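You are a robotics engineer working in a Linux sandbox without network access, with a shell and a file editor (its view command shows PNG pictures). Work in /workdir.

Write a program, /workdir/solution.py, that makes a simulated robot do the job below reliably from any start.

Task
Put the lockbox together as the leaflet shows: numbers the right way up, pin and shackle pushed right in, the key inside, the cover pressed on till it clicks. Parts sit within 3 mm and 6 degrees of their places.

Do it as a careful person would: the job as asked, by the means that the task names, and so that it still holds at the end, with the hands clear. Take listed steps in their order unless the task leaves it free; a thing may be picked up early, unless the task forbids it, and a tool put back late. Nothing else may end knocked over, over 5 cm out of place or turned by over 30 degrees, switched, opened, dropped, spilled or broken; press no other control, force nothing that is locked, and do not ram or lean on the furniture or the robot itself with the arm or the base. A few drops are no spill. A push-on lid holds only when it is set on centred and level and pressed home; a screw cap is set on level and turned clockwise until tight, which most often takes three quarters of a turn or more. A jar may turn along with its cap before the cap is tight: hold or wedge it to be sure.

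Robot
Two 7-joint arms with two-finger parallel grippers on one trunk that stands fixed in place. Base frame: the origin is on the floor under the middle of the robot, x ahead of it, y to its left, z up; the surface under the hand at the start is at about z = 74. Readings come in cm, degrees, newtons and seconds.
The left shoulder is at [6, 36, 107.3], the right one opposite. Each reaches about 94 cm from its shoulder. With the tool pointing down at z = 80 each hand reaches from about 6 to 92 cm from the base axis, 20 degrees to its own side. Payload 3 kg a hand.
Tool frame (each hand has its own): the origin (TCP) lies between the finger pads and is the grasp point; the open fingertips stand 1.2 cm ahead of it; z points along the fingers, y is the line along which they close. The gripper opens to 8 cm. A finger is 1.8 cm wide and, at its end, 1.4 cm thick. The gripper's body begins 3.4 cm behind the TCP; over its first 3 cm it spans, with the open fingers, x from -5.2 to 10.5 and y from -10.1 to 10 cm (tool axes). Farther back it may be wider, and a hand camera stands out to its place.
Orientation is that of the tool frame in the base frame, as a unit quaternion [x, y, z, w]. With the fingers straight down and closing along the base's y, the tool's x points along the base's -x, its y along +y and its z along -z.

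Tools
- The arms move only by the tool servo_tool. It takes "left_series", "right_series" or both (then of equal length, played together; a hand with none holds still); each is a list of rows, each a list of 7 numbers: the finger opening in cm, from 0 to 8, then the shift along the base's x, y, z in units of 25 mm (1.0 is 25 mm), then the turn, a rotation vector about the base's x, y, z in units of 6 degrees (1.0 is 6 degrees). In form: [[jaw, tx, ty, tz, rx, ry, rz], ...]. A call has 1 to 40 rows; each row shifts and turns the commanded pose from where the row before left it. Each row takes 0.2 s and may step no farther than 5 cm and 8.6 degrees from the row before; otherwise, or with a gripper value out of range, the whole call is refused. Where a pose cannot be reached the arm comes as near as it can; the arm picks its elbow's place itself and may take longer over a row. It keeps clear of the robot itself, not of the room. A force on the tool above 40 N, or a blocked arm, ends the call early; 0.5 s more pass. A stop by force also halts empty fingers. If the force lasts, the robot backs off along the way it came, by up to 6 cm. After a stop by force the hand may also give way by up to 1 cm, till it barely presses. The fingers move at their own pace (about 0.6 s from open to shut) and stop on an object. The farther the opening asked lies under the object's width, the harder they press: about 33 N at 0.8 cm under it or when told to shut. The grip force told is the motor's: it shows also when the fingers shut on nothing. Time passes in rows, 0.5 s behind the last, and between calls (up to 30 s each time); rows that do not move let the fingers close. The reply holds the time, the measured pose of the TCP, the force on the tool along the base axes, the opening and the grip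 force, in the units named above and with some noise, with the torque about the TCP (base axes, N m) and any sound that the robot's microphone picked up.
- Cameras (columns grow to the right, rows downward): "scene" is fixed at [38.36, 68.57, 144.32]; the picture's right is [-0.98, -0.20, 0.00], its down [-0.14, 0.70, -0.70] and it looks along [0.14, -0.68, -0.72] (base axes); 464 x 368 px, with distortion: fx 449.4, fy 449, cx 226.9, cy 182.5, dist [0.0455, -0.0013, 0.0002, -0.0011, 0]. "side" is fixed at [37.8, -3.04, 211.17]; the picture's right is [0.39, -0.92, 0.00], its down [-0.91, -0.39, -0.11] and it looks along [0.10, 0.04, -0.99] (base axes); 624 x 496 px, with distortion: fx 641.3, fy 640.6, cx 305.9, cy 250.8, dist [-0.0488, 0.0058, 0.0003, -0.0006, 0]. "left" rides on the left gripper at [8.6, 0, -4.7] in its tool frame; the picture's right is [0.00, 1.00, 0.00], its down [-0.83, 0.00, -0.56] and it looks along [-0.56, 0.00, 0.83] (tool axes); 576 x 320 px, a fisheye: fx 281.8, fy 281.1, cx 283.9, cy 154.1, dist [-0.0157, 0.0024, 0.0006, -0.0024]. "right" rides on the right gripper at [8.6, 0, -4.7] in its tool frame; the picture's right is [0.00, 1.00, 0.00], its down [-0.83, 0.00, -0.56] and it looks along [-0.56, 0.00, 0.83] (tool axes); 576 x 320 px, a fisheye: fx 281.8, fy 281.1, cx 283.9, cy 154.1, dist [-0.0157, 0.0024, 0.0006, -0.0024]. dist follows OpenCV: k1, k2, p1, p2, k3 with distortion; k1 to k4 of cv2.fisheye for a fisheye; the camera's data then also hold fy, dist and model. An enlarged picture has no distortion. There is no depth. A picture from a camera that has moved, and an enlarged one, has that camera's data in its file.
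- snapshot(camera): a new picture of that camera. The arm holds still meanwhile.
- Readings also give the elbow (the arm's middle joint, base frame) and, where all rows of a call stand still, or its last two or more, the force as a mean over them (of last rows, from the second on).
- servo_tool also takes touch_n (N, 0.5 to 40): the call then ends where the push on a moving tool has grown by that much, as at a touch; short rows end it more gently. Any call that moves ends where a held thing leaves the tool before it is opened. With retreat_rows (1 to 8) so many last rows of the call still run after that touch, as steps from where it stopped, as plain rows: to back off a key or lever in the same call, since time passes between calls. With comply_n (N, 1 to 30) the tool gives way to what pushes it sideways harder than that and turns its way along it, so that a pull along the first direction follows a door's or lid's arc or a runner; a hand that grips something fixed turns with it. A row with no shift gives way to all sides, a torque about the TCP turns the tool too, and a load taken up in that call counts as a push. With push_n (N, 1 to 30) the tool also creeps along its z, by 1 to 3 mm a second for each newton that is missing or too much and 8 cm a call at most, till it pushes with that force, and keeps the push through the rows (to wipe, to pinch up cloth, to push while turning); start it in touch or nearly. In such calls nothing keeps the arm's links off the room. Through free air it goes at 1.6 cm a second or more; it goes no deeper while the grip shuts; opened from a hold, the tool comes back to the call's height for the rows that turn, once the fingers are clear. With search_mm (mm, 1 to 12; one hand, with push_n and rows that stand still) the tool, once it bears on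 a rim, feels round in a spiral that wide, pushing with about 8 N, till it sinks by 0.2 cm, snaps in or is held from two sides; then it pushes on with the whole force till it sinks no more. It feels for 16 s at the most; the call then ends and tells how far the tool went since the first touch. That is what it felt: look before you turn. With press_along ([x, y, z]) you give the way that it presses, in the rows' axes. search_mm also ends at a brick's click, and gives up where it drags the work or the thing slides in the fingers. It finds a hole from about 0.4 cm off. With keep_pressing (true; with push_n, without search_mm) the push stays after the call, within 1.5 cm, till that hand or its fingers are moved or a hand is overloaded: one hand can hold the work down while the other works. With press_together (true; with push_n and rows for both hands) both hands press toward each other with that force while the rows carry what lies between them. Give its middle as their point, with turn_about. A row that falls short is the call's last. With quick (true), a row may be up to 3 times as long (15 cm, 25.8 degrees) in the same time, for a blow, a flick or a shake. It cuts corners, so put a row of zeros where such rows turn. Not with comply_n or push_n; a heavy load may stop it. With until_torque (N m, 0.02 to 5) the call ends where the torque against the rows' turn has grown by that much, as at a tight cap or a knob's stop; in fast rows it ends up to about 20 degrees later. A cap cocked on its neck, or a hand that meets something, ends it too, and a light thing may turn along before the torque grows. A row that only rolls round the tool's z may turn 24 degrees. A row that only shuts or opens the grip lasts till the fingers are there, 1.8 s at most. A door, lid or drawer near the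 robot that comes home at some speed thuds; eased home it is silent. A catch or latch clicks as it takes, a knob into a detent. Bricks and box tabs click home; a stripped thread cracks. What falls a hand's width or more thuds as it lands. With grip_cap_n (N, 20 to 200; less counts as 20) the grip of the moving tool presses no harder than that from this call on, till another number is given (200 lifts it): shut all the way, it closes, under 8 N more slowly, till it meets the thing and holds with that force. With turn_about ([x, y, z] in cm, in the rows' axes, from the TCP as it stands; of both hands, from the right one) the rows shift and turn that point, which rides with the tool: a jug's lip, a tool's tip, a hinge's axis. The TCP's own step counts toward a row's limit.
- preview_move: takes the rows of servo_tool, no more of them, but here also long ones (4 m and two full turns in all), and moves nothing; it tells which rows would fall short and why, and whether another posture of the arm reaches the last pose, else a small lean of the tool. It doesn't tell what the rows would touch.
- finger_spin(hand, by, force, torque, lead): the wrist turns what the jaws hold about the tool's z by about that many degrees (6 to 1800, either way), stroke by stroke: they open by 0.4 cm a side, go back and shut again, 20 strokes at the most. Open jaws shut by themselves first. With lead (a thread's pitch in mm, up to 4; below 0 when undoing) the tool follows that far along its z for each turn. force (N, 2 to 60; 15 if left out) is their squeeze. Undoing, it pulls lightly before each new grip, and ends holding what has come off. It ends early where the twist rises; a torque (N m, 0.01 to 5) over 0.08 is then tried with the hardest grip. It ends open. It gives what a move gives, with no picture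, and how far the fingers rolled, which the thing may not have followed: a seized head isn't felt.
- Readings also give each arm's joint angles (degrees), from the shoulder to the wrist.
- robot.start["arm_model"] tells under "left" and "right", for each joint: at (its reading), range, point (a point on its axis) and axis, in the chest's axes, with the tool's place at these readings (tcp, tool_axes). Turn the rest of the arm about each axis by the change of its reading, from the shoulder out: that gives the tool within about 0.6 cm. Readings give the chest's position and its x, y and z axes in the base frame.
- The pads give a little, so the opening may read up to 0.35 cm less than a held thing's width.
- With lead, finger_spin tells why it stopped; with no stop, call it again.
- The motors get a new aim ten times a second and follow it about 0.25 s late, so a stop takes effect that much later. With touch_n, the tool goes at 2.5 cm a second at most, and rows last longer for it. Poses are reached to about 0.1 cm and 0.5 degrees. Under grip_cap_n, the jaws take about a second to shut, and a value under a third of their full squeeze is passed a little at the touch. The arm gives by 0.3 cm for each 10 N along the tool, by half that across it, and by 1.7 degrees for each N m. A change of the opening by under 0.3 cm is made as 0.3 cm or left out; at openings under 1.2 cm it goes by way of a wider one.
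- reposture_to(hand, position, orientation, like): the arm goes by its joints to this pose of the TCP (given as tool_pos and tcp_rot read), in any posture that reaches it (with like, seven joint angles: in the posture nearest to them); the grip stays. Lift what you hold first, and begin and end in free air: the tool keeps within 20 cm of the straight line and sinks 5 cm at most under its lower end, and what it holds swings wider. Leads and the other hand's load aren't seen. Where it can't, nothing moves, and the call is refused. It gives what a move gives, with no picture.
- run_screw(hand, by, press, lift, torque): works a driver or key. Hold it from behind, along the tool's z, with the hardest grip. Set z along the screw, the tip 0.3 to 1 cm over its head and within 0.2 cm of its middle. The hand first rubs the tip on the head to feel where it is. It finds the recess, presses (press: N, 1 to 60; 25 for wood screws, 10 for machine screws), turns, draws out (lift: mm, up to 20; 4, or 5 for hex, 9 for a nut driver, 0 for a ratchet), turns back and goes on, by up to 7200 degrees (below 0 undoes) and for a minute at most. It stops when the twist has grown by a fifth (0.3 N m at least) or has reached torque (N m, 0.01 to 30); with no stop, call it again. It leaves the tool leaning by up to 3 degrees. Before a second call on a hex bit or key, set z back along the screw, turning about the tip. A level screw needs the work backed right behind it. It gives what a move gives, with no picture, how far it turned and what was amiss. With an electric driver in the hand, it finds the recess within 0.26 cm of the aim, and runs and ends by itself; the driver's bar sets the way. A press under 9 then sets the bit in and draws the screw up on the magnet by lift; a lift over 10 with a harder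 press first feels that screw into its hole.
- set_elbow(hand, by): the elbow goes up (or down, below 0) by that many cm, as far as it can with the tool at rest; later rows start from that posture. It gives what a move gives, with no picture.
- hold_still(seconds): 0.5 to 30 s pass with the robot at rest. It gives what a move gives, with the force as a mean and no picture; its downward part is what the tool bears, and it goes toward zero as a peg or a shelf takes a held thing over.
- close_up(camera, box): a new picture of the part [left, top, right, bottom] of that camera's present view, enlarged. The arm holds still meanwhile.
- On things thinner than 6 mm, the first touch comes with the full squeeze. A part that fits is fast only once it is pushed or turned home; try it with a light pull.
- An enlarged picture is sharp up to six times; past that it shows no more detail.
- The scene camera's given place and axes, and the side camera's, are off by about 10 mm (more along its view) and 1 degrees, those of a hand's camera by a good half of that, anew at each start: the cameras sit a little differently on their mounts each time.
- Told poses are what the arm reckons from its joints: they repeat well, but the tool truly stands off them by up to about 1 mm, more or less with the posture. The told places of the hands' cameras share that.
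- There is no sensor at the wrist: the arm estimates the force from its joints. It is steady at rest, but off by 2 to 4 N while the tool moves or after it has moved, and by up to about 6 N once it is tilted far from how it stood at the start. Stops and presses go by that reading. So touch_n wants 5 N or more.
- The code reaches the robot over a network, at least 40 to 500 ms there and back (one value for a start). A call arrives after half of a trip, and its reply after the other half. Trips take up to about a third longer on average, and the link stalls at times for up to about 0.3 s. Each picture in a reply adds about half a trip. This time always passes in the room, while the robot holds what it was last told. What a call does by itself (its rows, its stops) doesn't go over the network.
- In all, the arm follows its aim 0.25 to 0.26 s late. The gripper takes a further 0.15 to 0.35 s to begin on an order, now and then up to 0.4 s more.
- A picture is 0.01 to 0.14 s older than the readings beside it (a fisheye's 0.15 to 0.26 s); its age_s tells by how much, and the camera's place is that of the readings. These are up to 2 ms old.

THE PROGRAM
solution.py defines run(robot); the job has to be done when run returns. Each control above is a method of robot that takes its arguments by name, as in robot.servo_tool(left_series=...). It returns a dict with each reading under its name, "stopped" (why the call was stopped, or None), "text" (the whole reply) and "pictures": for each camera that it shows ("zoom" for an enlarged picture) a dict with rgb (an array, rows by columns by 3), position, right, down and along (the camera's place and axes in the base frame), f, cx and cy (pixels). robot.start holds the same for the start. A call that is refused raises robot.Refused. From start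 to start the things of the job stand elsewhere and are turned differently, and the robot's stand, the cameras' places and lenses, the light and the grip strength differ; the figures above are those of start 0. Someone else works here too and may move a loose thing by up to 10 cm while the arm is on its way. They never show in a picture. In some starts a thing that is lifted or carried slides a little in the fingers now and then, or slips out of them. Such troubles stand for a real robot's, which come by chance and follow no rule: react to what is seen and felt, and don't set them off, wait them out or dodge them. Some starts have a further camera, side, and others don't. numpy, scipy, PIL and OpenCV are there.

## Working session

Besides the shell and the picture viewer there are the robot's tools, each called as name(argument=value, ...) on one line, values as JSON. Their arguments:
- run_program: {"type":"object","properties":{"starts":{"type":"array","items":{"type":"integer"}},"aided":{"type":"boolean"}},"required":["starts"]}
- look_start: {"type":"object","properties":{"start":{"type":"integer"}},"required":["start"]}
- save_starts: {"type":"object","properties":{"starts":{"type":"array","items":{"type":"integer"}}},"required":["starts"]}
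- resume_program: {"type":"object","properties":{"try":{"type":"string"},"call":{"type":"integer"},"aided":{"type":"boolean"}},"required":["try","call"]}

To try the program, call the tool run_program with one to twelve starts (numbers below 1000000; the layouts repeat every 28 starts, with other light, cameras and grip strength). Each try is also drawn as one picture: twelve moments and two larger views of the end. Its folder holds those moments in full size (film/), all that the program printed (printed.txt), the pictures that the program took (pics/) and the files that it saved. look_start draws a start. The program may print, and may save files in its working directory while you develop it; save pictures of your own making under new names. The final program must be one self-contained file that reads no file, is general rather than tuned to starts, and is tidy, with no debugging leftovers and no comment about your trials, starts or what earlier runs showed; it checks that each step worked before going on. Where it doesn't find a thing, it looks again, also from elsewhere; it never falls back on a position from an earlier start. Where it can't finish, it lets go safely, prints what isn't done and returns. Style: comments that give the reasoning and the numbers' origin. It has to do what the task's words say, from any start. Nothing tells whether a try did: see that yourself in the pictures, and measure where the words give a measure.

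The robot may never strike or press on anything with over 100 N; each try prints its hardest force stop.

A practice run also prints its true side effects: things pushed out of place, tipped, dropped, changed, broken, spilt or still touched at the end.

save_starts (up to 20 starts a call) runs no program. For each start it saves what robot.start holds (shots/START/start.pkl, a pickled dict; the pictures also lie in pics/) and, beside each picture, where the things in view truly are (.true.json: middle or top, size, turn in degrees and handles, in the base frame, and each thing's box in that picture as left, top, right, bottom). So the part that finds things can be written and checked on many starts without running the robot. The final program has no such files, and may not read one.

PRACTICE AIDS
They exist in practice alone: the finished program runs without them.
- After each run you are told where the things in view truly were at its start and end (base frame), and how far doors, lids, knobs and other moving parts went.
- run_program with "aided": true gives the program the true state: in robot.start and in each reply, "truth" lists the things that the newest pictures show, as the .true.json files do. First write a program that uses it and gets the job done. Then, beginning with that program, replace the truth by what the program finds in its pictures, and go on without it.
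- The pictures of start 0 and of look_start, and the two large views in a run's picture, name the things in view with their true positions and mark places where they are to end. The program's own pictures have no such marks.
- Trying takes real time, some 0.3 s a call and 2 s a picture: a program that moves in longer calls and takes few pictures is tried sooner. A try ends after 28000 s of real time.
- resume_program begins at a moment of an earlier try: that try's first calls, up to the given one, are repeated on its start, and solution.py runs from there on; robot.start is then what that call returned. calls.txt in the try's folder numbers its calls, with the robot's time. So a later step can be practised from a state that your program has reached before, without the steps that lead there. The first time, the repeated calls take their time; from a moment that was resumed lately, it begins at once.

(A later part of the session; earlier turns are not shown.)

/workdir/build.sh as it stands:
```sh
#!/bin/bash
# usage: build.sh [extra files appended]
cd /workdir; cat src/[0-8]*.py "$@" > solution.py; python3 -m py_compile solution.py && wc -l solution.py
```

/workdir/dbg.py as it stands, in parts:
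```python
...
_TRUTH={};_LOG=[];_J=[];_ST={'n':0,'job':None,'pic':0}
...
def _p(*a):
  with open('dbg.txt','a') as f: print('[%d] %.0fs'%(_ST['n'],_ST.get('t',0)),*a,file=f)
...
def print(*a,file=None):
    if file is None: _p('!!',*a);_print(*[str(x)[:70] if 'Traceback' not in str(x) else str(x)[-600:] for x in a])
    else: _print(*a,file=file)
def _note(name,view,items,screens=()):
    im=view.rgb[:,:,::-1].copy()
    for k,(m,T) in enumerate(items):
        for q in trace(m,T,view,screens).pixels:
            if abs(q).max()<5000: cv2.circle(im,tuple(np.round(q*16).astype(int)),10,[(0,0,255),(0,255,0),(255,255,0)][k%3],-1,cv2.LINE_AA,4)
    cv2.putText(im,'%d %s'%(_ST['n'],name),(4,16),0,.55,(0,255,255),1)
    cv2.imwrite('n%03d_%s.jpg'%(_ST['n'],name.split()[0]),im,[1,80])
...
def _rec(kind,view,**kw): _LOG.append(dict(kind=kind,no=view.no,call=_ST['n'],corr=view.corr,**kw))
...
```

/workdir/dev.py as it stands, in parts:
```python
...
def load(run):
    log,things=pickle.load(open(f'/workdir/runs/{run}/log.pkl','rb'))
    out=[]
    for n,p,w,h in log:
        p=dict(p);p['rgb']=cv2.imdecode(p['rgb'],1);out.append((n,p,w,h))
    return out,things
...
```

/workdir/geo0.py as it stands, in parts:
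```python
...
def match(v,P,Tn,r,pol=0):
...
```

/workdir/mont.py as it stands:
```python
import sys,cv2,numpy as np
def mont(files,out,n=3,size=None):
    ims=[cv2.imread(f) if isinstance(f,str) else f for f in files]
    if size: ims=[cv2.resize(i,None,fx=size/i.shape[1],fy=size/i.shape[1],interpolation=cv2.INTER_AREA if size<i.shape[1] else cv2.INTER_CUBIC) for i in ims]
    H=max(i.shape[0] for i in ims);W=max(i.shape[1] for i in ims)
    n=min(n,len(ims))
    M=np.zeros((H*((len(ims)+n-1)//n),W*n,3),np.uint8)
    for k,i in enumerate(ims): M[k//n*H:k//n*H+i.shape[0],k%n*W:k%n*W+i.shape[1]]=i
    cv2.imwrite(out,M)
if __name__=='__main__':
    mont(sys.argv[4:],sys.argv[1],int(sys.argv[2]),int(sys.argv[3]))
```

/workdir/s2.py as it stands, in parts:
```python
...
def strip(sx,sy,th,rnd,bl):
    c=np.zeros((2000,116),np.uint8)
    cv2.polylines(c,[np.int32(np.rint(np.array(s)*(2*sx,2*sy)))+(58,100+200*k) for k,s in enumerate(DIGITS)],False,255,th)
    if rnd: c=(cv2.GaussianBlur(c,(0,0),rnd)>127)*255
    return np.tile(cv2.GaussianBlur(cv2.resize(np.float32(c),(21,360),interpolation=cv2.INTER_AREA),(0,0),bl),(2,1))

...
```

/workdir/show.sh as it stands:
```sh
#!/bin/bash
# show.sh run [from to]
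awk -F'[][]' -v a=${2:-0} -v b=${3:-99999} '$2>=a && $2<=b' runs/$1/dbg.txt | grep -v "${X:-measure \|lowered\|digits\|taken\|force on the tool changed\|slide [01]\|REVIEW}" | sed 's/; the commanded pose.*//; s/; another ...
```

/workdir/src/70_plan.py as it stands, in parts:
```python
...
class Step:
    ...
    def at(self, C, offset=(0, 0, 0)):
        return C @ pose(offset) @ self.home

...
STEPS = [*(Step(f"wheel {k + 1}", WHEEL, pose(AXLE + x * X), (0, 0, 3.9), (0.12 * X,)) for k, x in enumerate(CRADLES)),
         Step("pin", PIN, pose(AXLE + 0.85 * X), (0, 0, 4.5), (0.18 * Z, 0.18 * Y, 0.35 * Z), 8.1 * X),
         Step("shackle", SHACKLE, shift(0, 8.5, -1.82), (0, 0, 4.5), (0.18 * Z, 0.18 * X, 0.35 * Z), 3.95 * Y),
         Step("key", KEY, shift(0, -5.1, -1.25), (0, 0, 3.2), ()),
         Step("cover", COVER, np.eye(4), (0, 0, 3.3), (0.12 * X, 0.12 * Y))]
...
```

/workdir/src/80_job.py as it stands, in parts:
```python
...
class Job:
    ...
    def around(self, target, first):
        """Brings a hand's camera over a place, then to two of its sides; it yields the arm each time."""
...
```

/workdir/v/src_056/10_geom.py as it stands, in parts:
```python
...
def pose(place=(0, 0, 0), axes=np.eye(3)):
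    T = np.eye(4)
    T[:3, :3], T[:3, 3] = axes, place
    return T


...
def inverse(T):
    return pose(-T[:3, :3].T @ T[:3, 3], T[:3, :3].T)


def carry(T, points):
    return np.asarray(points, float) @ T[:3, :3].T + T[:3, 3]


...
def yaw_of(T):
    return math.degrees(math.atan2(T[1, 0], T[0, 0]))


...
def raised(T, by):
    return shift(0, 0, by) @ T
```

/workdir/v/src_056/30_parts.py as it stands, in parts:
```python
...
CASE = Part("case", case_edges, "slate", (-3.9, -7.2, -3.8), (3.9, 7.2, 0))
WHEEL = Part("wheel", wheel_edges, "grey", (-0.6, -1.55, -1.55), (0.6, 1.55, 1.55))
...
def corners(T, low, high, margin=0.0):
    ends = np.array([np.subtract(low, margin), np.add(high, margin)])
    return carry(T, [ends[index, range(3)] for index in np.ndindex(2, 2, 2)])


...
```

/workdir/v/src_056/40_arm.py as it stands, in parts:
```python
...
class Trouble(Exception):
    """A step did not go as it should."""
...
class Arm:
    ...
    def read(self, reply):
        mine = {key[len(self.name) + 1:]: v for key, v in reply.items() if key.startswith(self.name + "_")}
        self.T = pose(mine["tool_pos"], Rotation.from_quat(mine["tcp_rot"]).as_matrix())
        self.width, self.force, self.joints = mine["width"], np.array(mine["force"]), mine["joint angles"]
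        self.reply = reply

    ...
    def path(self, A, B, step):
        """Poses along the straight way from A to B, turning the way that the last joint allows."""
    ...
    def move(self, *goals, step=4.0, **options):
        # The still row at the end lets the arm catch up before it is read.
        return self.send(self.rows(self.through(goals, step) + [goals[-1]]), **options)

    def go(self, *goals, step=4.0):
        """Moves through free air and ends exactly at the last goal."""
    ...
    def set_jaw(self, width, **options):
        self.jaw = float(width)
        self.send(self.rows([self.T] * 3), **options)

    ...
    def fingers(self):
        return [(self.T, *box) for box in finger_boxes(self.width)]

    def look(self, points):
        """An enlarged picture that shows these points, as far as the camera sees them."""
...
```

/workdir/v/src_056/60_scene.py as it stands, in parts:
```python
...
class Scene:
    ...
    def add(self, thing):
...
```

```bash
cd /workdir && cat probe.py; sed -n '245,260p' runs/056_start140/calls.txt | cut -c1-100; python3 mont.py v/a.png 2 640 runs/056_start140/n237_pin.jpg runs/056_start140/n250_held.jpg runs/056_start140/n259_slide.jpg runs/056_start140/n775_held.jpg
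```

```text
def run(robot):
    r=robot.hold_still(seconds=.5)
    for h in ('left','right'): print(h,r[h+'_tool_pos'],r[h+'_tcp_rot'],r[h+'_width'])
    r=robot.snapshot(camera='right')
    for t in r['truth']:
        if 'pin' in t['name'] or 'case' in t['name'] or 'wheel' in t['name']: print(t)
245 384.7 s servo_tool
246 384.9 s preview_move
247 388.6 s servo_tool
248 389.6 s servo_tool
249 390.7 s servo_tool
250 390.8 s close_up
251 391.1 s close_up
252 393.3 s servo_tool
253 394.3 s servo_tool
254 396.6 s servo_tool
255 397.6 s servo_tool
256 398.7 s servo_tool
257 399.7 s servo_tool
258 402.3 s servo_tool
259 402.5 s close_up
260 404.4 s servo_tool
```

View /workdir/v/a.png

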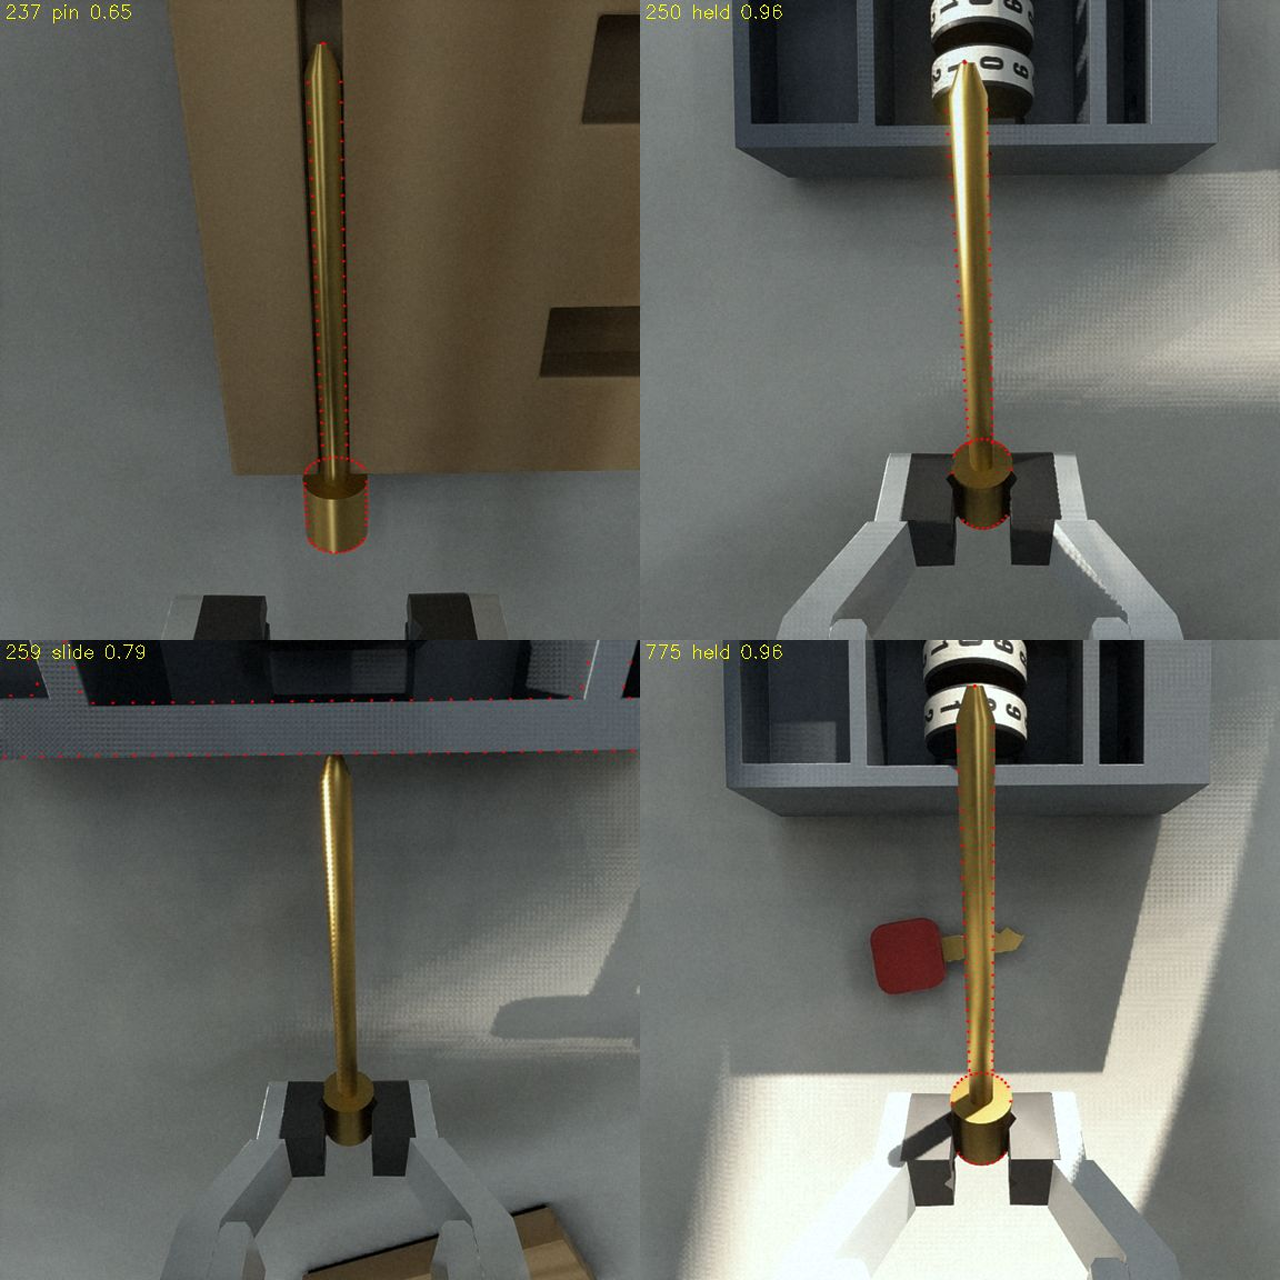

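```bash
cd /workdir && cp probe.py solution.py
```

```text
(no output)
```

resume_program(try="runs/056_start140", call=257, aided=true)

```text
start 140: the program ran to its end; ended at 401 s after 2 calls; force stops 0; side effects: lockbox pin is still touched; picture: runs/058_start140/film.png
truly, at the start (base frame, cm): lockbox case middle [60.7, 0.2, 75.9], turned 89.0 degrees; number wheel middle [49.8, -18.0, 75.5], turned -166.0 degrees; number wheel middle [44.5, -7.4, 75.5], turned -142.0 degrees; number wheel middle [57.9, 15.0, 75.5], turned -71.0 degrees; axle pin middle [59.7, -18.5, 75.5], turned -91.0 degrees; steel shackle middle [76.9, -18.9, 76.2], turned -68.0 degrees; door key middle [45.2, 4.3, 74.5], turned 174.0 degrees; lockbox cover middle [53.1, 33.0, 76.2], turned -178.0 degrees; leaflet middle [85.3, 12.0, 87.3], turned -89.0 degrees; cover rest block middle [54.1, 27.2, 75.2], turned -91.0 degrees; wheel holder middle [62.6, -14.4, 74.8], turned -91.0 degrees; shackle block middle [75.6, -19.4, 74.9], turned -68.0 degrees
truly, at the end (base frame, cm): lockbox case middle [34.0, -4.0, 75.9], turned -31.0 degrees; number wheel middle [35.6, -4.7, 76.8], turned -31.0 degrees; number wheel middle [34.1, -3.8, 76.9], turned -31.0 degrees; number wheel middle [32.5, -2.9, 76.9], turned -31.0 degrees; axle pin middle [41.8, -8.6, 77.1], turned -31.0 degrees; steel shackle middle [76.9, -18.9, 76.2], turned -68.0 degrees; door key middle [45.2, 4.3, 74.5], turned 174.0 degrees; lockbox cover middle [53.1, 33.0, 76.2], turned -178.0 degrees; wheel holder middle [62.6, -14.4, 74.8], turned -91.0 degrees; shackle block middle [75.6, -19.4, 74.9], turned -68.0 degrees; cover rest block middle [54.1, 27.2, 75.2], turned -91.0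 degrees
left [33.02, 45.99, 104.05] [-0.001, 1.0, -0.001, 0.002] 7.94
right [45.21, -10.57, 77.8] [0.267, 0.963, 0.01, -0.031] 1.19
{'name': 'lockbox case', 'centre': [34.0, -4.0, 75.9], 'size': [7.8, 14.4, 3.8], 'yaw': -31.0, 'tilt': 0, 'foot_top_z': [74.0, 77.8]}
{'name': 'number wheel', 'centre': [35.6, -4.7, 76.8], 'size': [1.2, 3.1, 3.1], 'yaw': -31.0, 'tilt': 10, 'foot_top_z': [75.1, 78.6]}
{'name': 'number wheel', 'centre': [34.1, -3.8, 76.9], 'size': [1.2, 3.1, 3.1], 'yaw': -31.0, 'tilt': 1, 'foot_top_z': [75.3, 78.4]}
{'name': 'number wheel', 'centre': [32.5, -2.9, 76.9], 'size': [1.2, 3.1, 3.1], 'yaw': -31.0, 'tilt': 0, 'foot_top_z': [75.3, 78.4]}
{'name': 'axle pin', 'centre': [41.8, -8.6, 77.1], 'size': [9.1, 1.3, 1.3], 'yaw': -31.0, 'tilt': 1, 'foot_top_z': [76.4, 77.8]}
{'name': 'wheel holder', 'centre': [62.6, -14.4, 74.8], 'size': [14.0, 9.6, 1.6], 'yaw': -91.0, 'tilt': 0, 'foot_top_z': [74.0, 75.6]}
```

```bash
cd /workdir && ./build.sh dbg.py && cat > t88.py <<'E'
import glob,re,pickle,numpy as np,os,collections
rows=[];nruns=0;cnt=collections.Counter()
for d in sorted(glob.glob('runs/0[2-9]*')):
    if not os.path.exists(d+'/joints.pkl') or not os.path.exists(d+'/dbg.txt'): continue
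    L=open(d+'/dbg.txt').read().split('\n')
    if not any(' cal ' in l for l in L): continue
    J={j[0]:j for j in pickle.load(open(d+'/joints.pkl','rb'))};nruns+=1
    plan=None;last=None;taken=None
    for l in L:
        m=re.match(r'\[(\d+)\] (\d+)s (.*)',l)
        if not m: continue
        n,t,s=int(m[1]),int(m[2]),m[3]
        if s.startswith('PLAN'): plan=s.split(': ')[1].split()[0];reloc='->' in s;last='plan';taken=None
        if 'taken, width' in s: last='taken';taken=n;cnt[plan]+=1
        if s.strip().startswith('held'): last='held'
        if s.strip().startswith('lowered') and taken: last='lowered'
        if s.strip().startswith('slide '): last='slide'
        if 'stop' in s and 'left the tool' in s and 'INJ' not in s and n in J:
            p=np.array(J[n][2]);p0=np.array(J[taken][2]) if taken in J else p*np.nan
            rows.append((plan,last,'reloc' if reloc else 'inst',d[5:],n,p.round(1).tolist(),round(float(np.linalg.norm((p-p0)[:2])),1)))
print(nruns,cnt)
for r in sorted(rows,key=lambda r:r[:3]): print(*r)
E
python3 t88.py | awk 'NR==1 || $2!="taken"' ; python3 t88.py | awk 'NR>1{print $1,$2}' | sort | uniq -c
```

```text
2280 solution.py
62 Counter({'wheel': 198, 'shackle': 136, 'pin': 80, 'case': 59, 'cover': 53, 'key': 51, None: 41, 'none': 6})Traceback (most recent call last):
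  File "/workdir/t88.py", line 22, in <module>
    for r in sorted(rows,key=lambda r:r[:3]): print(*r)
             ~~~~~~^^^^^^^^^^^^^^^^^^^^^^^^^
TypeError: '<' not supported between instances of 'NoneType' and 'str'
Traceback (most recent call last):
  File "/workdir/t88.py", line 22, in <module>
    for r in sorted(rows,key=lambda r:r[:3]): print(*r)
             ~~~~~~^^^^^^^^^^^^^^^^^^^^^^^^^
TypeError: '<' not supported between instances of 'NoneType' and 'str'
```

```bash
cd /workdir && sed -i 's/key=lambda r:r\[:3\]/key=lambda r:str(r[:3])/' t88.py; python3 t88.py | awk 'NR>1 && $2!="taken"' ; python3 t88.py | awk 'NR>1{print $1,$2}' | sort | uniq -c;  python3 t88.py | awk 'NR>1{print $NF}' | sort -n | tr '\n' ' '
```

```text
case plan reloc 034_start5 79 [63.2, 16.4, 79.1] nan
cover lowered inst 034_start2 393 [37.8, -17.0, 83.4] 46.7
cover lowered inst 038_start9 673 [35.2, 15.9, 84.4] 6.6
cover plan inst 043_start50 500 [61.7, 34.7, 80.7] nan
cover plan reloc 056_start136 883 [58.7, 30.0, 79.2] nan
pin plan inst 038_start9 297 [60.4, -30.7, 77.7] nan
pin plan inst 048_start80 450 [68.1, -38.8, 77.8] nan
pin plan inst 054_start140 244 [59.7, -22.5, 78.5] nan
shackle held inst 041_start0 2074 [56.8, -1.7, 77.0] 28.7
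shackle held inst 049_start62 632 [34.8, -9.0, 80.9] 15.2
shackle held inst 049_start62 1565 [36.8, -17.9, 80.6] 13.5
shackle lowered inst 033_start5 323 [47.4, -9.8, 76.9] 12.0
shackle lowered inst 034_start5 740 [47.0, -10.8, 77.2] 12.3
shackle lowered inst 049_start65 616 [53.2, 21.2, 80.2] 23.5
shackle lowered inst 056_start140 832 [30.4, -1.4, 77.2] 50.6
shackle plan inst 041_start6 965 [50.0, -10.8, 77.8] nan
shackle plan inst 054_start133 2295 [53.7, -30.7, 77.0] nan
shackle plan reloc 054_start120 367 [87.0, -21.2, 79.9] nan
wheel plan inst 033_start0 408 [49.5, -18.7, 78.6] nan
wheel plan inst 033_start0 408 [49.5, -18.7, 78.6] nan
wheel plan inst 038_start9 106 [65.1, 9.8, 78.6] nan
wheel plan reloc 041_start0 1101 [52.0, -19.6, 78.0] nan
wheel plan reloc 041_start1 385 [72.4, -4.6, 80.4] nan
None lowered inst 040_start5 107 [52.9, -34.5, 77.8] 50.2
      1 None lowered
      2 None taken
      1 case plan
      3 case taken
      2 cover lowered
      2 cover plan
      3 cover taken
      5 key taken
      1 none taken
      3 pin plan
      9 pin taken
      3 shackle held
      4 shackle lowered
      3 shackle plan
     11 shackle taken
      5 wheel plan
      9 wheel taken
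nan nan nan nan nan nan nan nan nan nan nan nan nan nan 0.7 3.0 3.5 3.7 3.9 4.0 4.3 5.7 5.9 6.6 6.9 7.9 7.9 7.9 8.3 8.3 10.0 10.8 11.0 11.8 11.9 12.0 12.3 13.5 13.7 14.0 15.2 15.2 15.5 16.4 16.9 18.8 19.0 19.0 19.4 23.5 23.5 24.4 27.4 27.9 28.7 29.0 29.0 29.8 30.3 31.0 33.9 36.4 45.9 46.0 46.7 50.2 50.6 
```

run_program(starts=[200,201,202,203,204,205])

```text
start 200: the program ran to its end; ended at 535 s after 395 calls; force stops 1, the hardest at 40 N; side effects: none; picture: runs/059_start200/film.png
truly, at the start (base frame, cm): lockbox case middle [40.5, -6.0, 75.9], turned 37.0 degrees; number wheel middle [64.5, 6.1, 75.5], turned -132.0 degrees; number wheel middle [43.6, -21.0, 75.5], turned -7.0 degrees; number wheel middle [53.6, -27.7, 75.5], turned 116.0 degrees; axle pin middle [52.9, -16.3, 75.5], turned -82.0 degrees; steel shackle middle [70.7, -8.3, 76.2], turned -91.0 degrees; door key middle [45.3, 14.4, 74.5], turned -152.0 degrees; lockbox cover middle [63.2, 24.6, 76.5], turned 8.0 degrees; cover rest block middle [67.7, 26.8, 75.2], turned -96.0 degrees; wheel holder middle [55.2, -11.8, 74.8], turned -82.0 degrees; leaflet middle [89.1, 2.1, 87.3], turned -87.0 degrees; shackle block middle [69.3, -8.3, 74.9], turned -91.0 degrees
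truly, at the end (base frame, cm): lockbox case middle [40.4, -6.3, 75.9], turned 37.0 degrees; number wheel middle [40.2, -6.2, 76.8], turned 37.0 degrees; number wheel middle [41.6, -5.1, 76.8], turned 37.0 degrees; number wheel middle [38.8, -7.3, 76.8], turned 37.0 degrees; axle pin middle [40.9, -5.6, 76.9], turned 37.0 degrees; steel shackle middle [35.3, 0.4, 76.0], turned 37.0 degrees; door key middle [43.4, -10.4, 76.5], turned 36.0 degrees; lockbox cover middle [40.4, -6.3, 77.9], turned 37.0 degrees
the lockbox is together

start 201: the program ran to its end; ended at 739 s after 432 calls; force stops 0; side effects: none; picture: runs/059_start201/film.png
truly, at the start (base frame, cm): lockbox case middle [63.2, 16.8, 75.9], turned 180.0 degrees; number wheel middle [61.5, -28.3, 75.5], turned -144.0 degrees; number wheel middle [78.0, -9.3, 75.5], turned 82.0 degrees; number wheel middle [62.1, 5.2, 75.5], turned 179.0 degrees; axle pin middle [52.2, -30.5, 74.5], turned -78.0 degrees; steel shackle middle [88.1, -23.4, 76.2], turned -75.0 degrees; door key middle [76.3, 11.7, 74.5], turned 48.0 degrees; lockbox cover middle [76.6, 26.3, 76.5], turned -86.0 degrees; wheel holder middle [71.0, -20.0, 74.8], turned -90.0 degrees; shackle block middle [86.8, -23.8, 74.9], turned -75.0 degrees; cover rest block middle [76.6, 26.3, 75.2], turned -86.0 degrees
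truly, at the end (base frame, cm): lockbox case middle [44.0, 0.1, 75.9], turned -165.0 degrees; number wheel middle [45.7, 0.3, 76.9], turned -165.0 degrees; number wheel middle [42.3, -0.6, 76.9], turned -165.0 degrees; number wheel middle [44.1, -0.1, 76.8], turned -165.0 degrees; axle pin middle [43.2, -0.3, 76.9], turned -165.0 degrees; steel shackle middle [46.1, -8.1, 76.0], turned -165.0 degrees; door key middle [42.6, 5.0, 76.5], turned -166.0 degrees; lockbox cover middle [44.0, 0.1, 77.9], turned -165.0 degrees
the lockbox is together

start 202: the program ran to its end; ended at 770 s after 552 calls; force stops 0; side effects: none; picture: runs/059_start202/film.png
truly, at the start (base frame, cm): lockbox case middle [75.2, 12.6, 75.9], turned 67.0 degrees; number wheel middle [46.0, -13.4, 75.5], turned 0.0 degrees; number wheel middle [59.9, 21.6, 75.5], turned -146.0 degrees; number wheel middle [76.2, -19.2, 75.5], turned -80.0 degrees; axle pin middle [64.5, -23.9, 74.5], turned 126.0 degrees; steel shackle middle [77.1, -7.7, 76.2], turned -98.0 degrees; door key middle [54.7, 27.9, 74.5], turned -12.0 degrees; lockbox cover middle [66.8, 37.2, 76.3], turned 157.0 degrees; cover rest block middle [64.7, 43.7, 75.2], turned -100.0 degrees; wheel holder middle [61.0, -5.0, 74.8], turned -90.0 degrees; shackle block middle [75.8, -7.5, 74.9], turned -98.0 degrees
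truly, at the end (base frame, cm): lockbox case middle [43.5, 0.0, 75.9], turned -47.0 degrees; number wheel middle [42.4, 1.5, 76.9], turned -47.0 degrees; number wheel middle [43.6, 0.1, 76.8], turned -47.0 degrees; number wheel middle [44.9, -1.2, 76.8], turned -47.0 degrees; axle pin middle [44.3, -0.5, 76.9], turned -47.0 degrees; steel shackle middle [49.7, 5.7, 76.0], turned -47.0 degrees; door key middle [39.7, -3.5, 76.5], turned -47.0 degrees; lockbox cover middle [43.5, 0.0, 77.9], turned -47.0 degrees; cover rest block middle [64.7, 43.8, 75.2], turned -100.0 degrees
the case isn't where it was seen; looking again
the left hand has lost what it held; looking again
the lockbox is together

start 203: the program ran to its end; ended at 781 s after 499 calls; force stops 0; side effects: none; picture: runs/059_start203/film.png
truly, at the start (base frame, cm): lockbox case middle [42.6, -1.7, 75.9], turned 163.0 degrees; number wheel middle [42.0, -13.6, 75.5], turned 43.0 degrees; number wheel middle [72.0, 3.2, 75.5], turned 101.0 degrees; number wheel middle [72.2, 6.6, 75.5], turned 86.0 degrees; axle pin middle [60.9, -26.7, 74.5], turned -128.0 degrees; steel shackle middle [75.6, -7.8, 76.2], turned -71.0 degrees; door key middle [58.8, 14.7, 74.5], turned -86.0 degrees; lockbox cover middle [71.0, 29.1, 76.5], turned 78.0 degrees; wheel holder middle [61.0, -10.0, 74.8], turned -90.0 degrees; cover rest block middle [65.6, 30.6, 75.2], turned -82.0 degrees; shackle block middle [74.4, -8.2, 74.9], turned -71.0 degrees
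truly, at the end (base frame, cm): lockbox case middle [44.2, -0.4, 75.9], turned 33.0 degrees; number wheel middle [42.6, -1.2, 76.8], turned 33.0 degrees; number wheel middle [45.6, 0.8, 76.8], turned 33.0 degrees; number wheel middle [44.1, -0.2, 76.8], turned 33.0 degrees; axle pin middle [44.8, 0.3, 76.9], turned 33.0 degrees; steel shackle middle [39.6, 6.7, 76.0], turned 33.0 degrees; door key middle [47.0, -4.7, 76.5], turned 33.0 degrees; lockbox cover middle [44.2, -0.4, 77.9], turned 33.0 degrees
the case isn't where it was seen; looking again
the lockbox is together

start 204: the program ran to its end; ended at 602 s after 425 calls; force stops 0; side effects: none; picture: runs/059_start204/film.png
truly, at the start (base frame, cm): lockbox case middle [75.0, -3.7, 75.9], turned 161.0 degrees; number wheel middle [65.0, 7.7, 75.5], turned 150.0 degrees; number wheel middle [82.3, -31.7, 75.5], turned -41.0 degrees; number wheel middle [62.8, -9.9, 75.5], turned -122.0 degrees; axle pin middle [68.0, -37.6, 74.5], turned 156.0 degrees; steel shackle middle [87.4, -21.3, 76.2], turned -86.0 degrees; door key middle [72.6, 9.4, 74.5], turned -21.0 degrees; lockbox cover middle [69.4, 26.1, 76.5], turned 123.0 degrees; wheel holder middle [66.0, -25.0, 74.8], turned -90.0 degrees; cover rest block middle [66.6, 22.6, 75.2], turned -97.0 degrees
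truly, at the end (base frame, cm): lockbox case middle [43.4, 0.1, 75.9], turned -49.0 degrees; number wheel middle [43.5, 0.3, 76.8], turned -49.0 degrees; number wheel middle [44.7, -1.1, 76.8], turned -49.0 degrees; number wheel middle [42.4, 1.6, 76.9], turned -49.0 degrees; axle pin middle [44.1, -0.4, 76.9], turned -49.0 degrees; steel shackle middle [49.8, 5.7, 76.0], turned -49.0 degrees; door key middle [39.5, -3.2, 76.5], turned -49.0 degrees; lockbox cover middle [43.4, 0.1, 77.9], turned -49.0 degrees
the lockbox is together

start 205: the program ran to its end; ended at 905 s after 549 calls; force stops 0; side effects: none; picture: runs/059_start205/film.png
truly, at the start (base frame, cm): lockbox case middle [49.8, 3.1, 75.9], turned -104.0 degrees; number wheel middle [65.1, 9.8, 75.5], turned -151.0 degrees; number wheel middle [68.9, 4.3, 75.5], turned 138.0 degrees; number wheel middle [67.7, -0.5, 75.5], turned 130.0 degrees; axle pin middle [56.4, -29.6, 74.5], turned -13.0 degrees; steel shackle middle [74.2, -13.0, 76.2], turned -87.0 degrees; door key middle [54.7, 17.2, 74.5], turned -65.0 degrees; lockbox cover middle [54.6, 23.6, 76.3], turned -34.0 degrees; wheel holder middle [61.0, -15.0, 74.8], turned -90.0 degrees; cover rest block middle [56.1, 29.8, 75.2], turned -101.0 degrees; shackle block middle [72.9, -13.0, 74.9], turned -87.0 degrees
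truly, at the end (base frame, cm): lockbox case middle [43.5, -0.1, 75.9], turned -59.0 degrees; number wheel middle [42.8, 1.6, 76.9], turned -59.0 degrees; number wheel middle [43.7, 0.1, 76.8], turned -59.0 degrees; number wheel middle [44.6, -1.5, 76.8], turned -59.0 degrees; axle pin middle [44.2, -0.7, 76.9], turned -59.0 degrees; steel shackle middle [50.8, 4.2, 76.0], turned -59.0 degrees; door key middle [39.1, -2.8, 76.5], turned -60.0 degrees; lockbox cover middle [43.5, -0.1, 77.9], turned -59.0 degrees; cover rest block middle [56.1, 29.8, 75.2], turned -101.0 degrees
the lockbox is together
```

```bash
cd /workdir; grep -n -B4 -A4 "40 N" runs/059_start200/dbg.txt | cut -c1-330; for r in runs/059*; do grep -h "press_on\|snap" $r/dbg.txt | cut -c1-170; done; echo; grep -l "40 N" runs/0[4-9]*/dbg.txt | wc -l; grep -h -B2 "over 40 N\|above 40 N\|40 N" runs/04[3-9]*/dbg.txt runs/05*/dbg.txt | cut -c1-130 | head -60
```

```text
1-[13] 11s cal left 1.00 [-0.47  0.32  0.7  -0.32 -0.15  0.1 ]
2-[21] 16s cal right 1.00 [ 0.03 -0.01  0.86 -0.28  0.28 -0.36]
3:[76] 94s    stop stopped in row 10 (right hand): the force on the tool passed its limit at 40 N (the readings are from after the stop); the commanded pose is now the measured one []
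4-[77] 98s table 74.000 [ 0.5 -0.6 -1. ]
5-[77] 98s SURVEY case(40.5 -6.0 37) cover(63.0 24.6 7) key(45.2 14.3 -151) pin(52.9 -16.0 -82) shackle(70.8 -8.1 -91) wheel(64.3 6.1 50) wheel(43.5 -21.1 171) wheel(53.4 -27.7 115)
6-[77] 98s PLAN wheel 1 : wheel at [ 53.4 -27.7] 115, right arm, cost 0.3 (grip 0 lean 0) 
7-[82] 133s   measure wheel 0.98 [ 0.06 -0.13 -0.01  0.85]
[384] 517s    stop stopped in row 13 (left hand): the force on the tool changed by as much as was asked; the  ['heard: snap']
[385] 521s   press_on True [-0.03  0.06  0.06] [ 1.9 -1.3 -2.5]
[419] 712s    stop stopped in row 11 (left hand): the force on the tool changed by as much as was asked; the  ['heard: snap']
[420] 716s   press_on True [-0.01 -0.02  0.04] [-1.2 -0.7 -4.3]
[539] 745s    stop stopped in row 12 (left hand): the force on the tool changed by as much as was asked; the  ['heard: snap']
[540] 749s   press_on True [0.01 0.06 0.06] [ 3.  -0.5 -2.9]
[485] 757s    stop stopped in row 13 (left hand): the force on the tool changed by as much as was asked; the  ['heard: snap']
[486] 762s   press_on True [ 0.04  0.05 -0.01] [-1.3  2.9 -0.5]
[414] 580s    stop stopped in row 11 (left hand): the force on the tool changed by as much as was asked; the  ['heard: snap']
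[415] 583s   press_on True [-0.01  0.04  0.06] [-0.7 -2.2 -2. ]
[535] 880s    stop stopped in row 12 (right hand): the force on the tool changed by as much as was asked; the ['heard: snap']
[536] 884s   press_on True [0.03 0.02 0.04] [ 0.  -0.5 -0.4]

9
[595] 886s    stop stopped in row 11 (left hand): the force on the tool changed by as much as was asked; the  []
[596] 889s    stop stopped in row 15 (left hand): the force on the tool changed by as much as was asked; the  []
[597] 893s    stop stopped in row 16 (left hand): the force on the tool passed its limit at 40 N (the readings are from after the 
--
[12] 12s cal left 1.00 [-0.12 -0.29  0.55 -0.04 -0.32 -0.03]
[20] 18s cal right 1.00 [-0.17 -0.31 -0.19  0.1  -0.3  -0.07]
[61] 73s    stop stopped in row 12 (right hand): the force on the tool passed its limit at 40 N (the readings are from after the s
--
[356] 529s   taken, width 1.19
[361] 541s   lowered [-0.05 -0.04  0.  ] [-0.7 -0.7  3.7] rows left None
[362] 541s    stop stopped in row 1 (right hand): the force on the tool passed its limit at 40 N (the readings are from after the 
--
[14] 13s cal left 1.00 [ 0.27  0.35 -0.37 -0.37 -0.28 -0.21]
[24] 20s cal right 0.98 [ 0.05  0.6   0.26  0.46 -0.5   0.31]
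[79] 101s    stop stopped in row 9 (right hand): the force on the tool passed its limit at 40 N (the readings are from after the s
--
[13] 11s cal left 1.00 [-0.47  0.32  0.7  -0.32 -0.15  0.1 ]
[21] 16s cal right 1.00 [ 0.03 -0.01  0.86 -0.28  0.28 -0.36]
[76] 94s    stop stopped in row 10 (right hand): the force on the tool passed its limit at 40 N (the readings are from after the s
```

```bash
cd /workdir && cat stress.py; cat drops.py | head -40; sed -n '79,120p' runs/059_start200/calls.txt | awk '{printf "%s %s %s | ", $1,$2,$4}'; X=digits ./show.sh 059_start200 77 160
```

```text
# ===== stress prelude =====
STRESS=['key','pin','shackle','wheel'];ONLY_PICS=False;EDGE=(-2.5,1.2)
_work=Job.work
def _stress(job):
    rng=np.random.default_rng(int(sum(job.robot.start['pictures']['scene']['rgb'][50,50:90,1].astype(int))))
    for t in job.robot.start.get('truth') or (): _TRUTH[t['name']]=t
    job.prepare();job.survey();used=[]
    for name in STRESS:
        part={p.name:p for p in (KEY,PIN,SHACKLE,WHEEL,COVER)}[name]
        picks=sorted((m for t in job.scene.of(part) for m in job.planner().picks(t)),key=lambda m:m.cost)
        if not picks: _p('STRESS no pick',name);continue
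        m=picks[0];heights=job.scene.heights([m.thing],1.0);goal=None
        for k in range(400):
            b=_TRUTH.get(rng.choice(['wheel holder']*3+['shackle block']))
            if not b: continue
            h=np.array(b['size'][:2])/2;p=rng.uniform(-1,1,2)*h;i=rng.integers(2);p[i]=rng.choice([-1,1])*(h[i]+rng.uniform(*EDGE))
            c=carry(pose(b['centre'])@turn(Z,b['yaw']),[*p,0])
            T=shift(c[0],c[1],job.table+4.8-part.low[2])@turn(Z,rng.uniform(0,360))
            if any(np.linalg.norm(c[:2]-u)<8 for u in used) or any(np.linalg.norm(c[:2]-t.T[:2,3])<(10 if t.part in(CASE,COVER) else 6) for t in job.scene.things if t is not m.thing): continue
            if has_room(m.arm,T@m.grip.G,8.0,heights): goal=T;break
        if goal is None: _p('STRESS no place',name);continue
        try:
            job.take(m);job.travel(m.arm,goal@job.G);job.move=None;m.arm.set_jaw(8 if part is SHACKLE else m.grip.width+2.5)
            m.arm.go(raised(m.arm.T,4));used.append(c[:2]);_p('STRESS dropped',name,c,yaw_of(goal))
            job.scene.put(m.thing,raised(goal,-3))
        except Trouble as e:
            _p('STRESS',e);job.withdraw();job.survey()
    if ONLY_PICS:
        job.survey();job.survey()
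        for a in job.arms: job.park(a)
        r=job.robot.snapshot(camera='scene');_LOG.append(dict(kind='truth',call=_ST['n'],truth=r['truth']))
    else: _work(job)
Job.work=_stress
import sys,glob,re,pickle
for f in sorted(glob.glob('runs/0*/dbg.txt')):
    run=f.split('/')[1]
    if run[:3]<sys.argv[1].zfill(3): continue
    L=open(f).read().split('\n');plan=take=None;held=0
    try: J={j[0]:j[2] for j in pickle.load(open(f'runs/{run}/joints.pkl','rb'))}
    except Exception: J={}
    for k,l in enumerate(L):
        if 'PLAN' in l: plan=l
        if 'taken, width' in l: held=0
        if '  lowered' in l: take=l
        if '  held ' in l: held+=1
        if ('left the tool' in l or 'INJECTED' in l) and ' stop ' in l:
            t=lambda s:int(s.split()[1][:-1]);n=int(l.split(']')[0][1:]);plan=plan or ' : stress';part=plan.split(' : ')[1].split()[0]
            nxt=[x for x in L[k:] if 'SURVEY' in x][:1];c=re.findall(r'case\(.*?\)',nxt[0]) if nxt else ''
            print(run,n,part,'reloc' if '->' in plan else 'inst','after %ds'%(t(l)-t(take)),'checks',held,'at',J.get(n),'->',*(re.findall(part+r'\(.*?\)',nxt[0]) if nxt else []),*c*(part!='case'))
79 131.1 servo_tool | 80 132.1 servo_tool | 81 133.0 servo_tool | 82 133.1 close_up | 83 134.6 preview_move | 84 140.4 servo_tool | 85 141.3 servo_tool | 86 142.3 servo_tool | 87 142.3 close_up | 88 142.5 preview_move | 89 143.9 servo_tool | 90 144.9 servo_tool | 91 145.8 servo_tool | 92 145.9 close_up | 93 146.9 servo_tool | 94 149.3 servo_tool | 95 150.7 servo_tool | 96 152.2 servo_tool | 97 152.4 preview_move | 98 160.0 servo_tool | 99 160.9 servo_tool | 100 161.9 servo_tool | 101 162.0 close_up | 102 162.2 close_up | 103 164.3 servo_tool | 104 167.6 servo_tool | 105 169.1 servo_tool | 106 171.1 servo_tool | 107 172.0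 servo_tool | 108 173.0 servo_tool | 109 173.1 preview_move | 110 175.4 servo_tool | 111 175.5 close_up | 112 175.7 close_up | 113 175.9 preview_move | 114 179.5 servo_tool | 115 180.4 servo_tool | 116 181.4 servo_tool | 117 181.5 preview_move | 118 186.2 servo_tool | 119 187.2 servo_tool | 120 188.2 servo_tool | [77] 98s table 74.000 [ 0.5 -0.6 -1. ]
[77] 98s SURVEY case(40.5 -6.0 37) cover(63.0 24.6 7) key(45.2 14.3 -151) pin(52.9 -16.0 -82) shackle(70.8 -8.1 -91) wheel(64.3 6.1 50) wheel(43.5 -21
[77] 98s PLAN wheel 1 : wheel at [ 53.4 -27.7] 115, right arm, cost 0.3 (grip 0 lean 0) 
[82] 133s   measure wheel 0.98 [ 0.06 -0.13 -0.01  0.85]
[82] 133s PLAN wheel 1 : wheel at [ 53.5 -27.6] 115, right arm, cost 0.3 (grip 0 lean 0) 
[87] 142s   measure wheel 1.00 [-0.06 -0.02 -0.01  0.05]
[92] 146s   measure wheel 0.95 [-0.01  0.01  0.01 -0.08]
[94] 149s   lowered [ 0.02  0.04 -0.08] [ 1.4 -0.2  0. ] rows left None
[96] 152s   taken, width 2.97
[101] 162s   held wheel 0.85 [ 0.01  0.    0.01 -0.    0.14 -0.02]
[102] 162s   measure case 0.99 [-0.06  0.09  0.01 -0.26]
[104] 168s   lowered [-0.05  0.01 -0.02] [0.6 0.6 0.4] rows left None
[111] 175s   measure case 0.99 [-0.01  0.06 -0.04 -0.08]
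[112] 175s   review wheel 1 True 
[112] 175s REVIEW done: 1
[112] 175s PLAN wheel 2 : wheel at [64.3  6.1] 50, left arm, cost 0.3 (grip 0 lean 0) 
[121] 188s   measure wheel 0.99 [ 0.11 -0.11 -0.   -1.78]
[121] 188s PLAN wheel 2 : wheel at [64.5  6.1] -131, left arm, cost 0.3 (grip 0 lean 0) 
[126] 196s   measure wheel 0.98 [-0.01  0.01  0.    0.01]
[131] 200s   measure wheel 0.98 [-0.06 -0.02 -0.   -0.35]
[135] 205s   lowered [ 0.02  0.04 -0.03] [ 0.9 -0.6  1. ] rows left None
[137] 208s   taken, width 2.97
[142] 216s   held wheel 0.87 [-0.11  0.   -0.   -0.    0.16 -0.29]
[143] 216s   measure case 0.96 [ 0.   -0.05  0.03  0.11]
[147] 223s   lowered [0.02 0.02 0.16] [ 0.2 -0.7  0.3] rows left None
[156] 233s   measure case 1.00 [ 0.05  0.01 -0.01 -0.  ]
[157] 233s   review wheel 2 True 
[158] 233s   review wheel 1 True 
[158] 233s REVIEW done: 2
[158] 233s PLAN wheel 3 : wheel at [ 43.5 -21.1] 171, left arm, cost 0.3 (grip 0 lean 0) 
```

```bash
cd /workdir && cat > stress2.py <<'E'

# ===== drop a part over the case =====
STOP_AFTER=True;PART2=WHEEL
class _Stop(Exception): pass
_put_in=Job.put_in;_S2={}
def _pi(job,arm,step,C):
    if not _S2:
        rng=np.random.default_rng(int(sum(job.robot.start['pictures']['scene']['rgb'][50,50:90,1].astype(int))))
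        _S2.update(k=rng.integers(3) if PART2 is WHEEL else 5,u=rng.uniform(.15,1),done=False)
    if STEPS.index(step)==_S2['k'] and not _S2['done']:
        _S2['done']=True
        x0=carry(inverse(C),(arm.T@inverse(job.G))[:3,3])[0];x1=step.home[0,3];x=x1+_S2['u']*(np.sign(x0)*3.9-x1)
        arm.go(step.at(C,np.add(step.over,(x-x1)*X))@job.G,step=1.5);arm.set_jaw(job.move.grip.width+1)
        if STOP_AFTER:
            job.move=None;arm.go(raised(arm.T,6));job.robot.hold_still(seconds=2)
            for k,a in enumerate(job.around(C@pose(Y),arm)):
                v=a.look(corners(C,CASE.low,CASE.high,1));_note('drop',v,[]);_rec('drop',v,C=C,truth=list(_TRUTH.values()),screens=a.fingers())
            r=job.robot.snapshot(camera=arm.name);_rec('droptruth',v,C=C,truth=r['truth'])
            _p('DROP',step.name,'x %.1f'%x,*['%s yaw %d tilt %d;'%(carry(inverse(C),t['centre']).round(1),(t['yaw']-yaw_of(C)+180)%360-180,t['tilt']) for t in r['truth'] if PART2.name in t['name'] and np.linalg.norm(t['centre']-C[:3,3])<12])
            raise _Stop()
        _p('DROP',step.name,'x %.1f'%x);raise Trouble('injected drop')
    return _put_in(job,arm,step,C)
Job.put_in=_pi
_work2=Job.work
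def _w2(job):
    with contextlib.suppress(_Stop): _work2(job)
Job.work=_w2
E
./build.sh dbg.py stress2.py
```

```text
2307 solution.py
```

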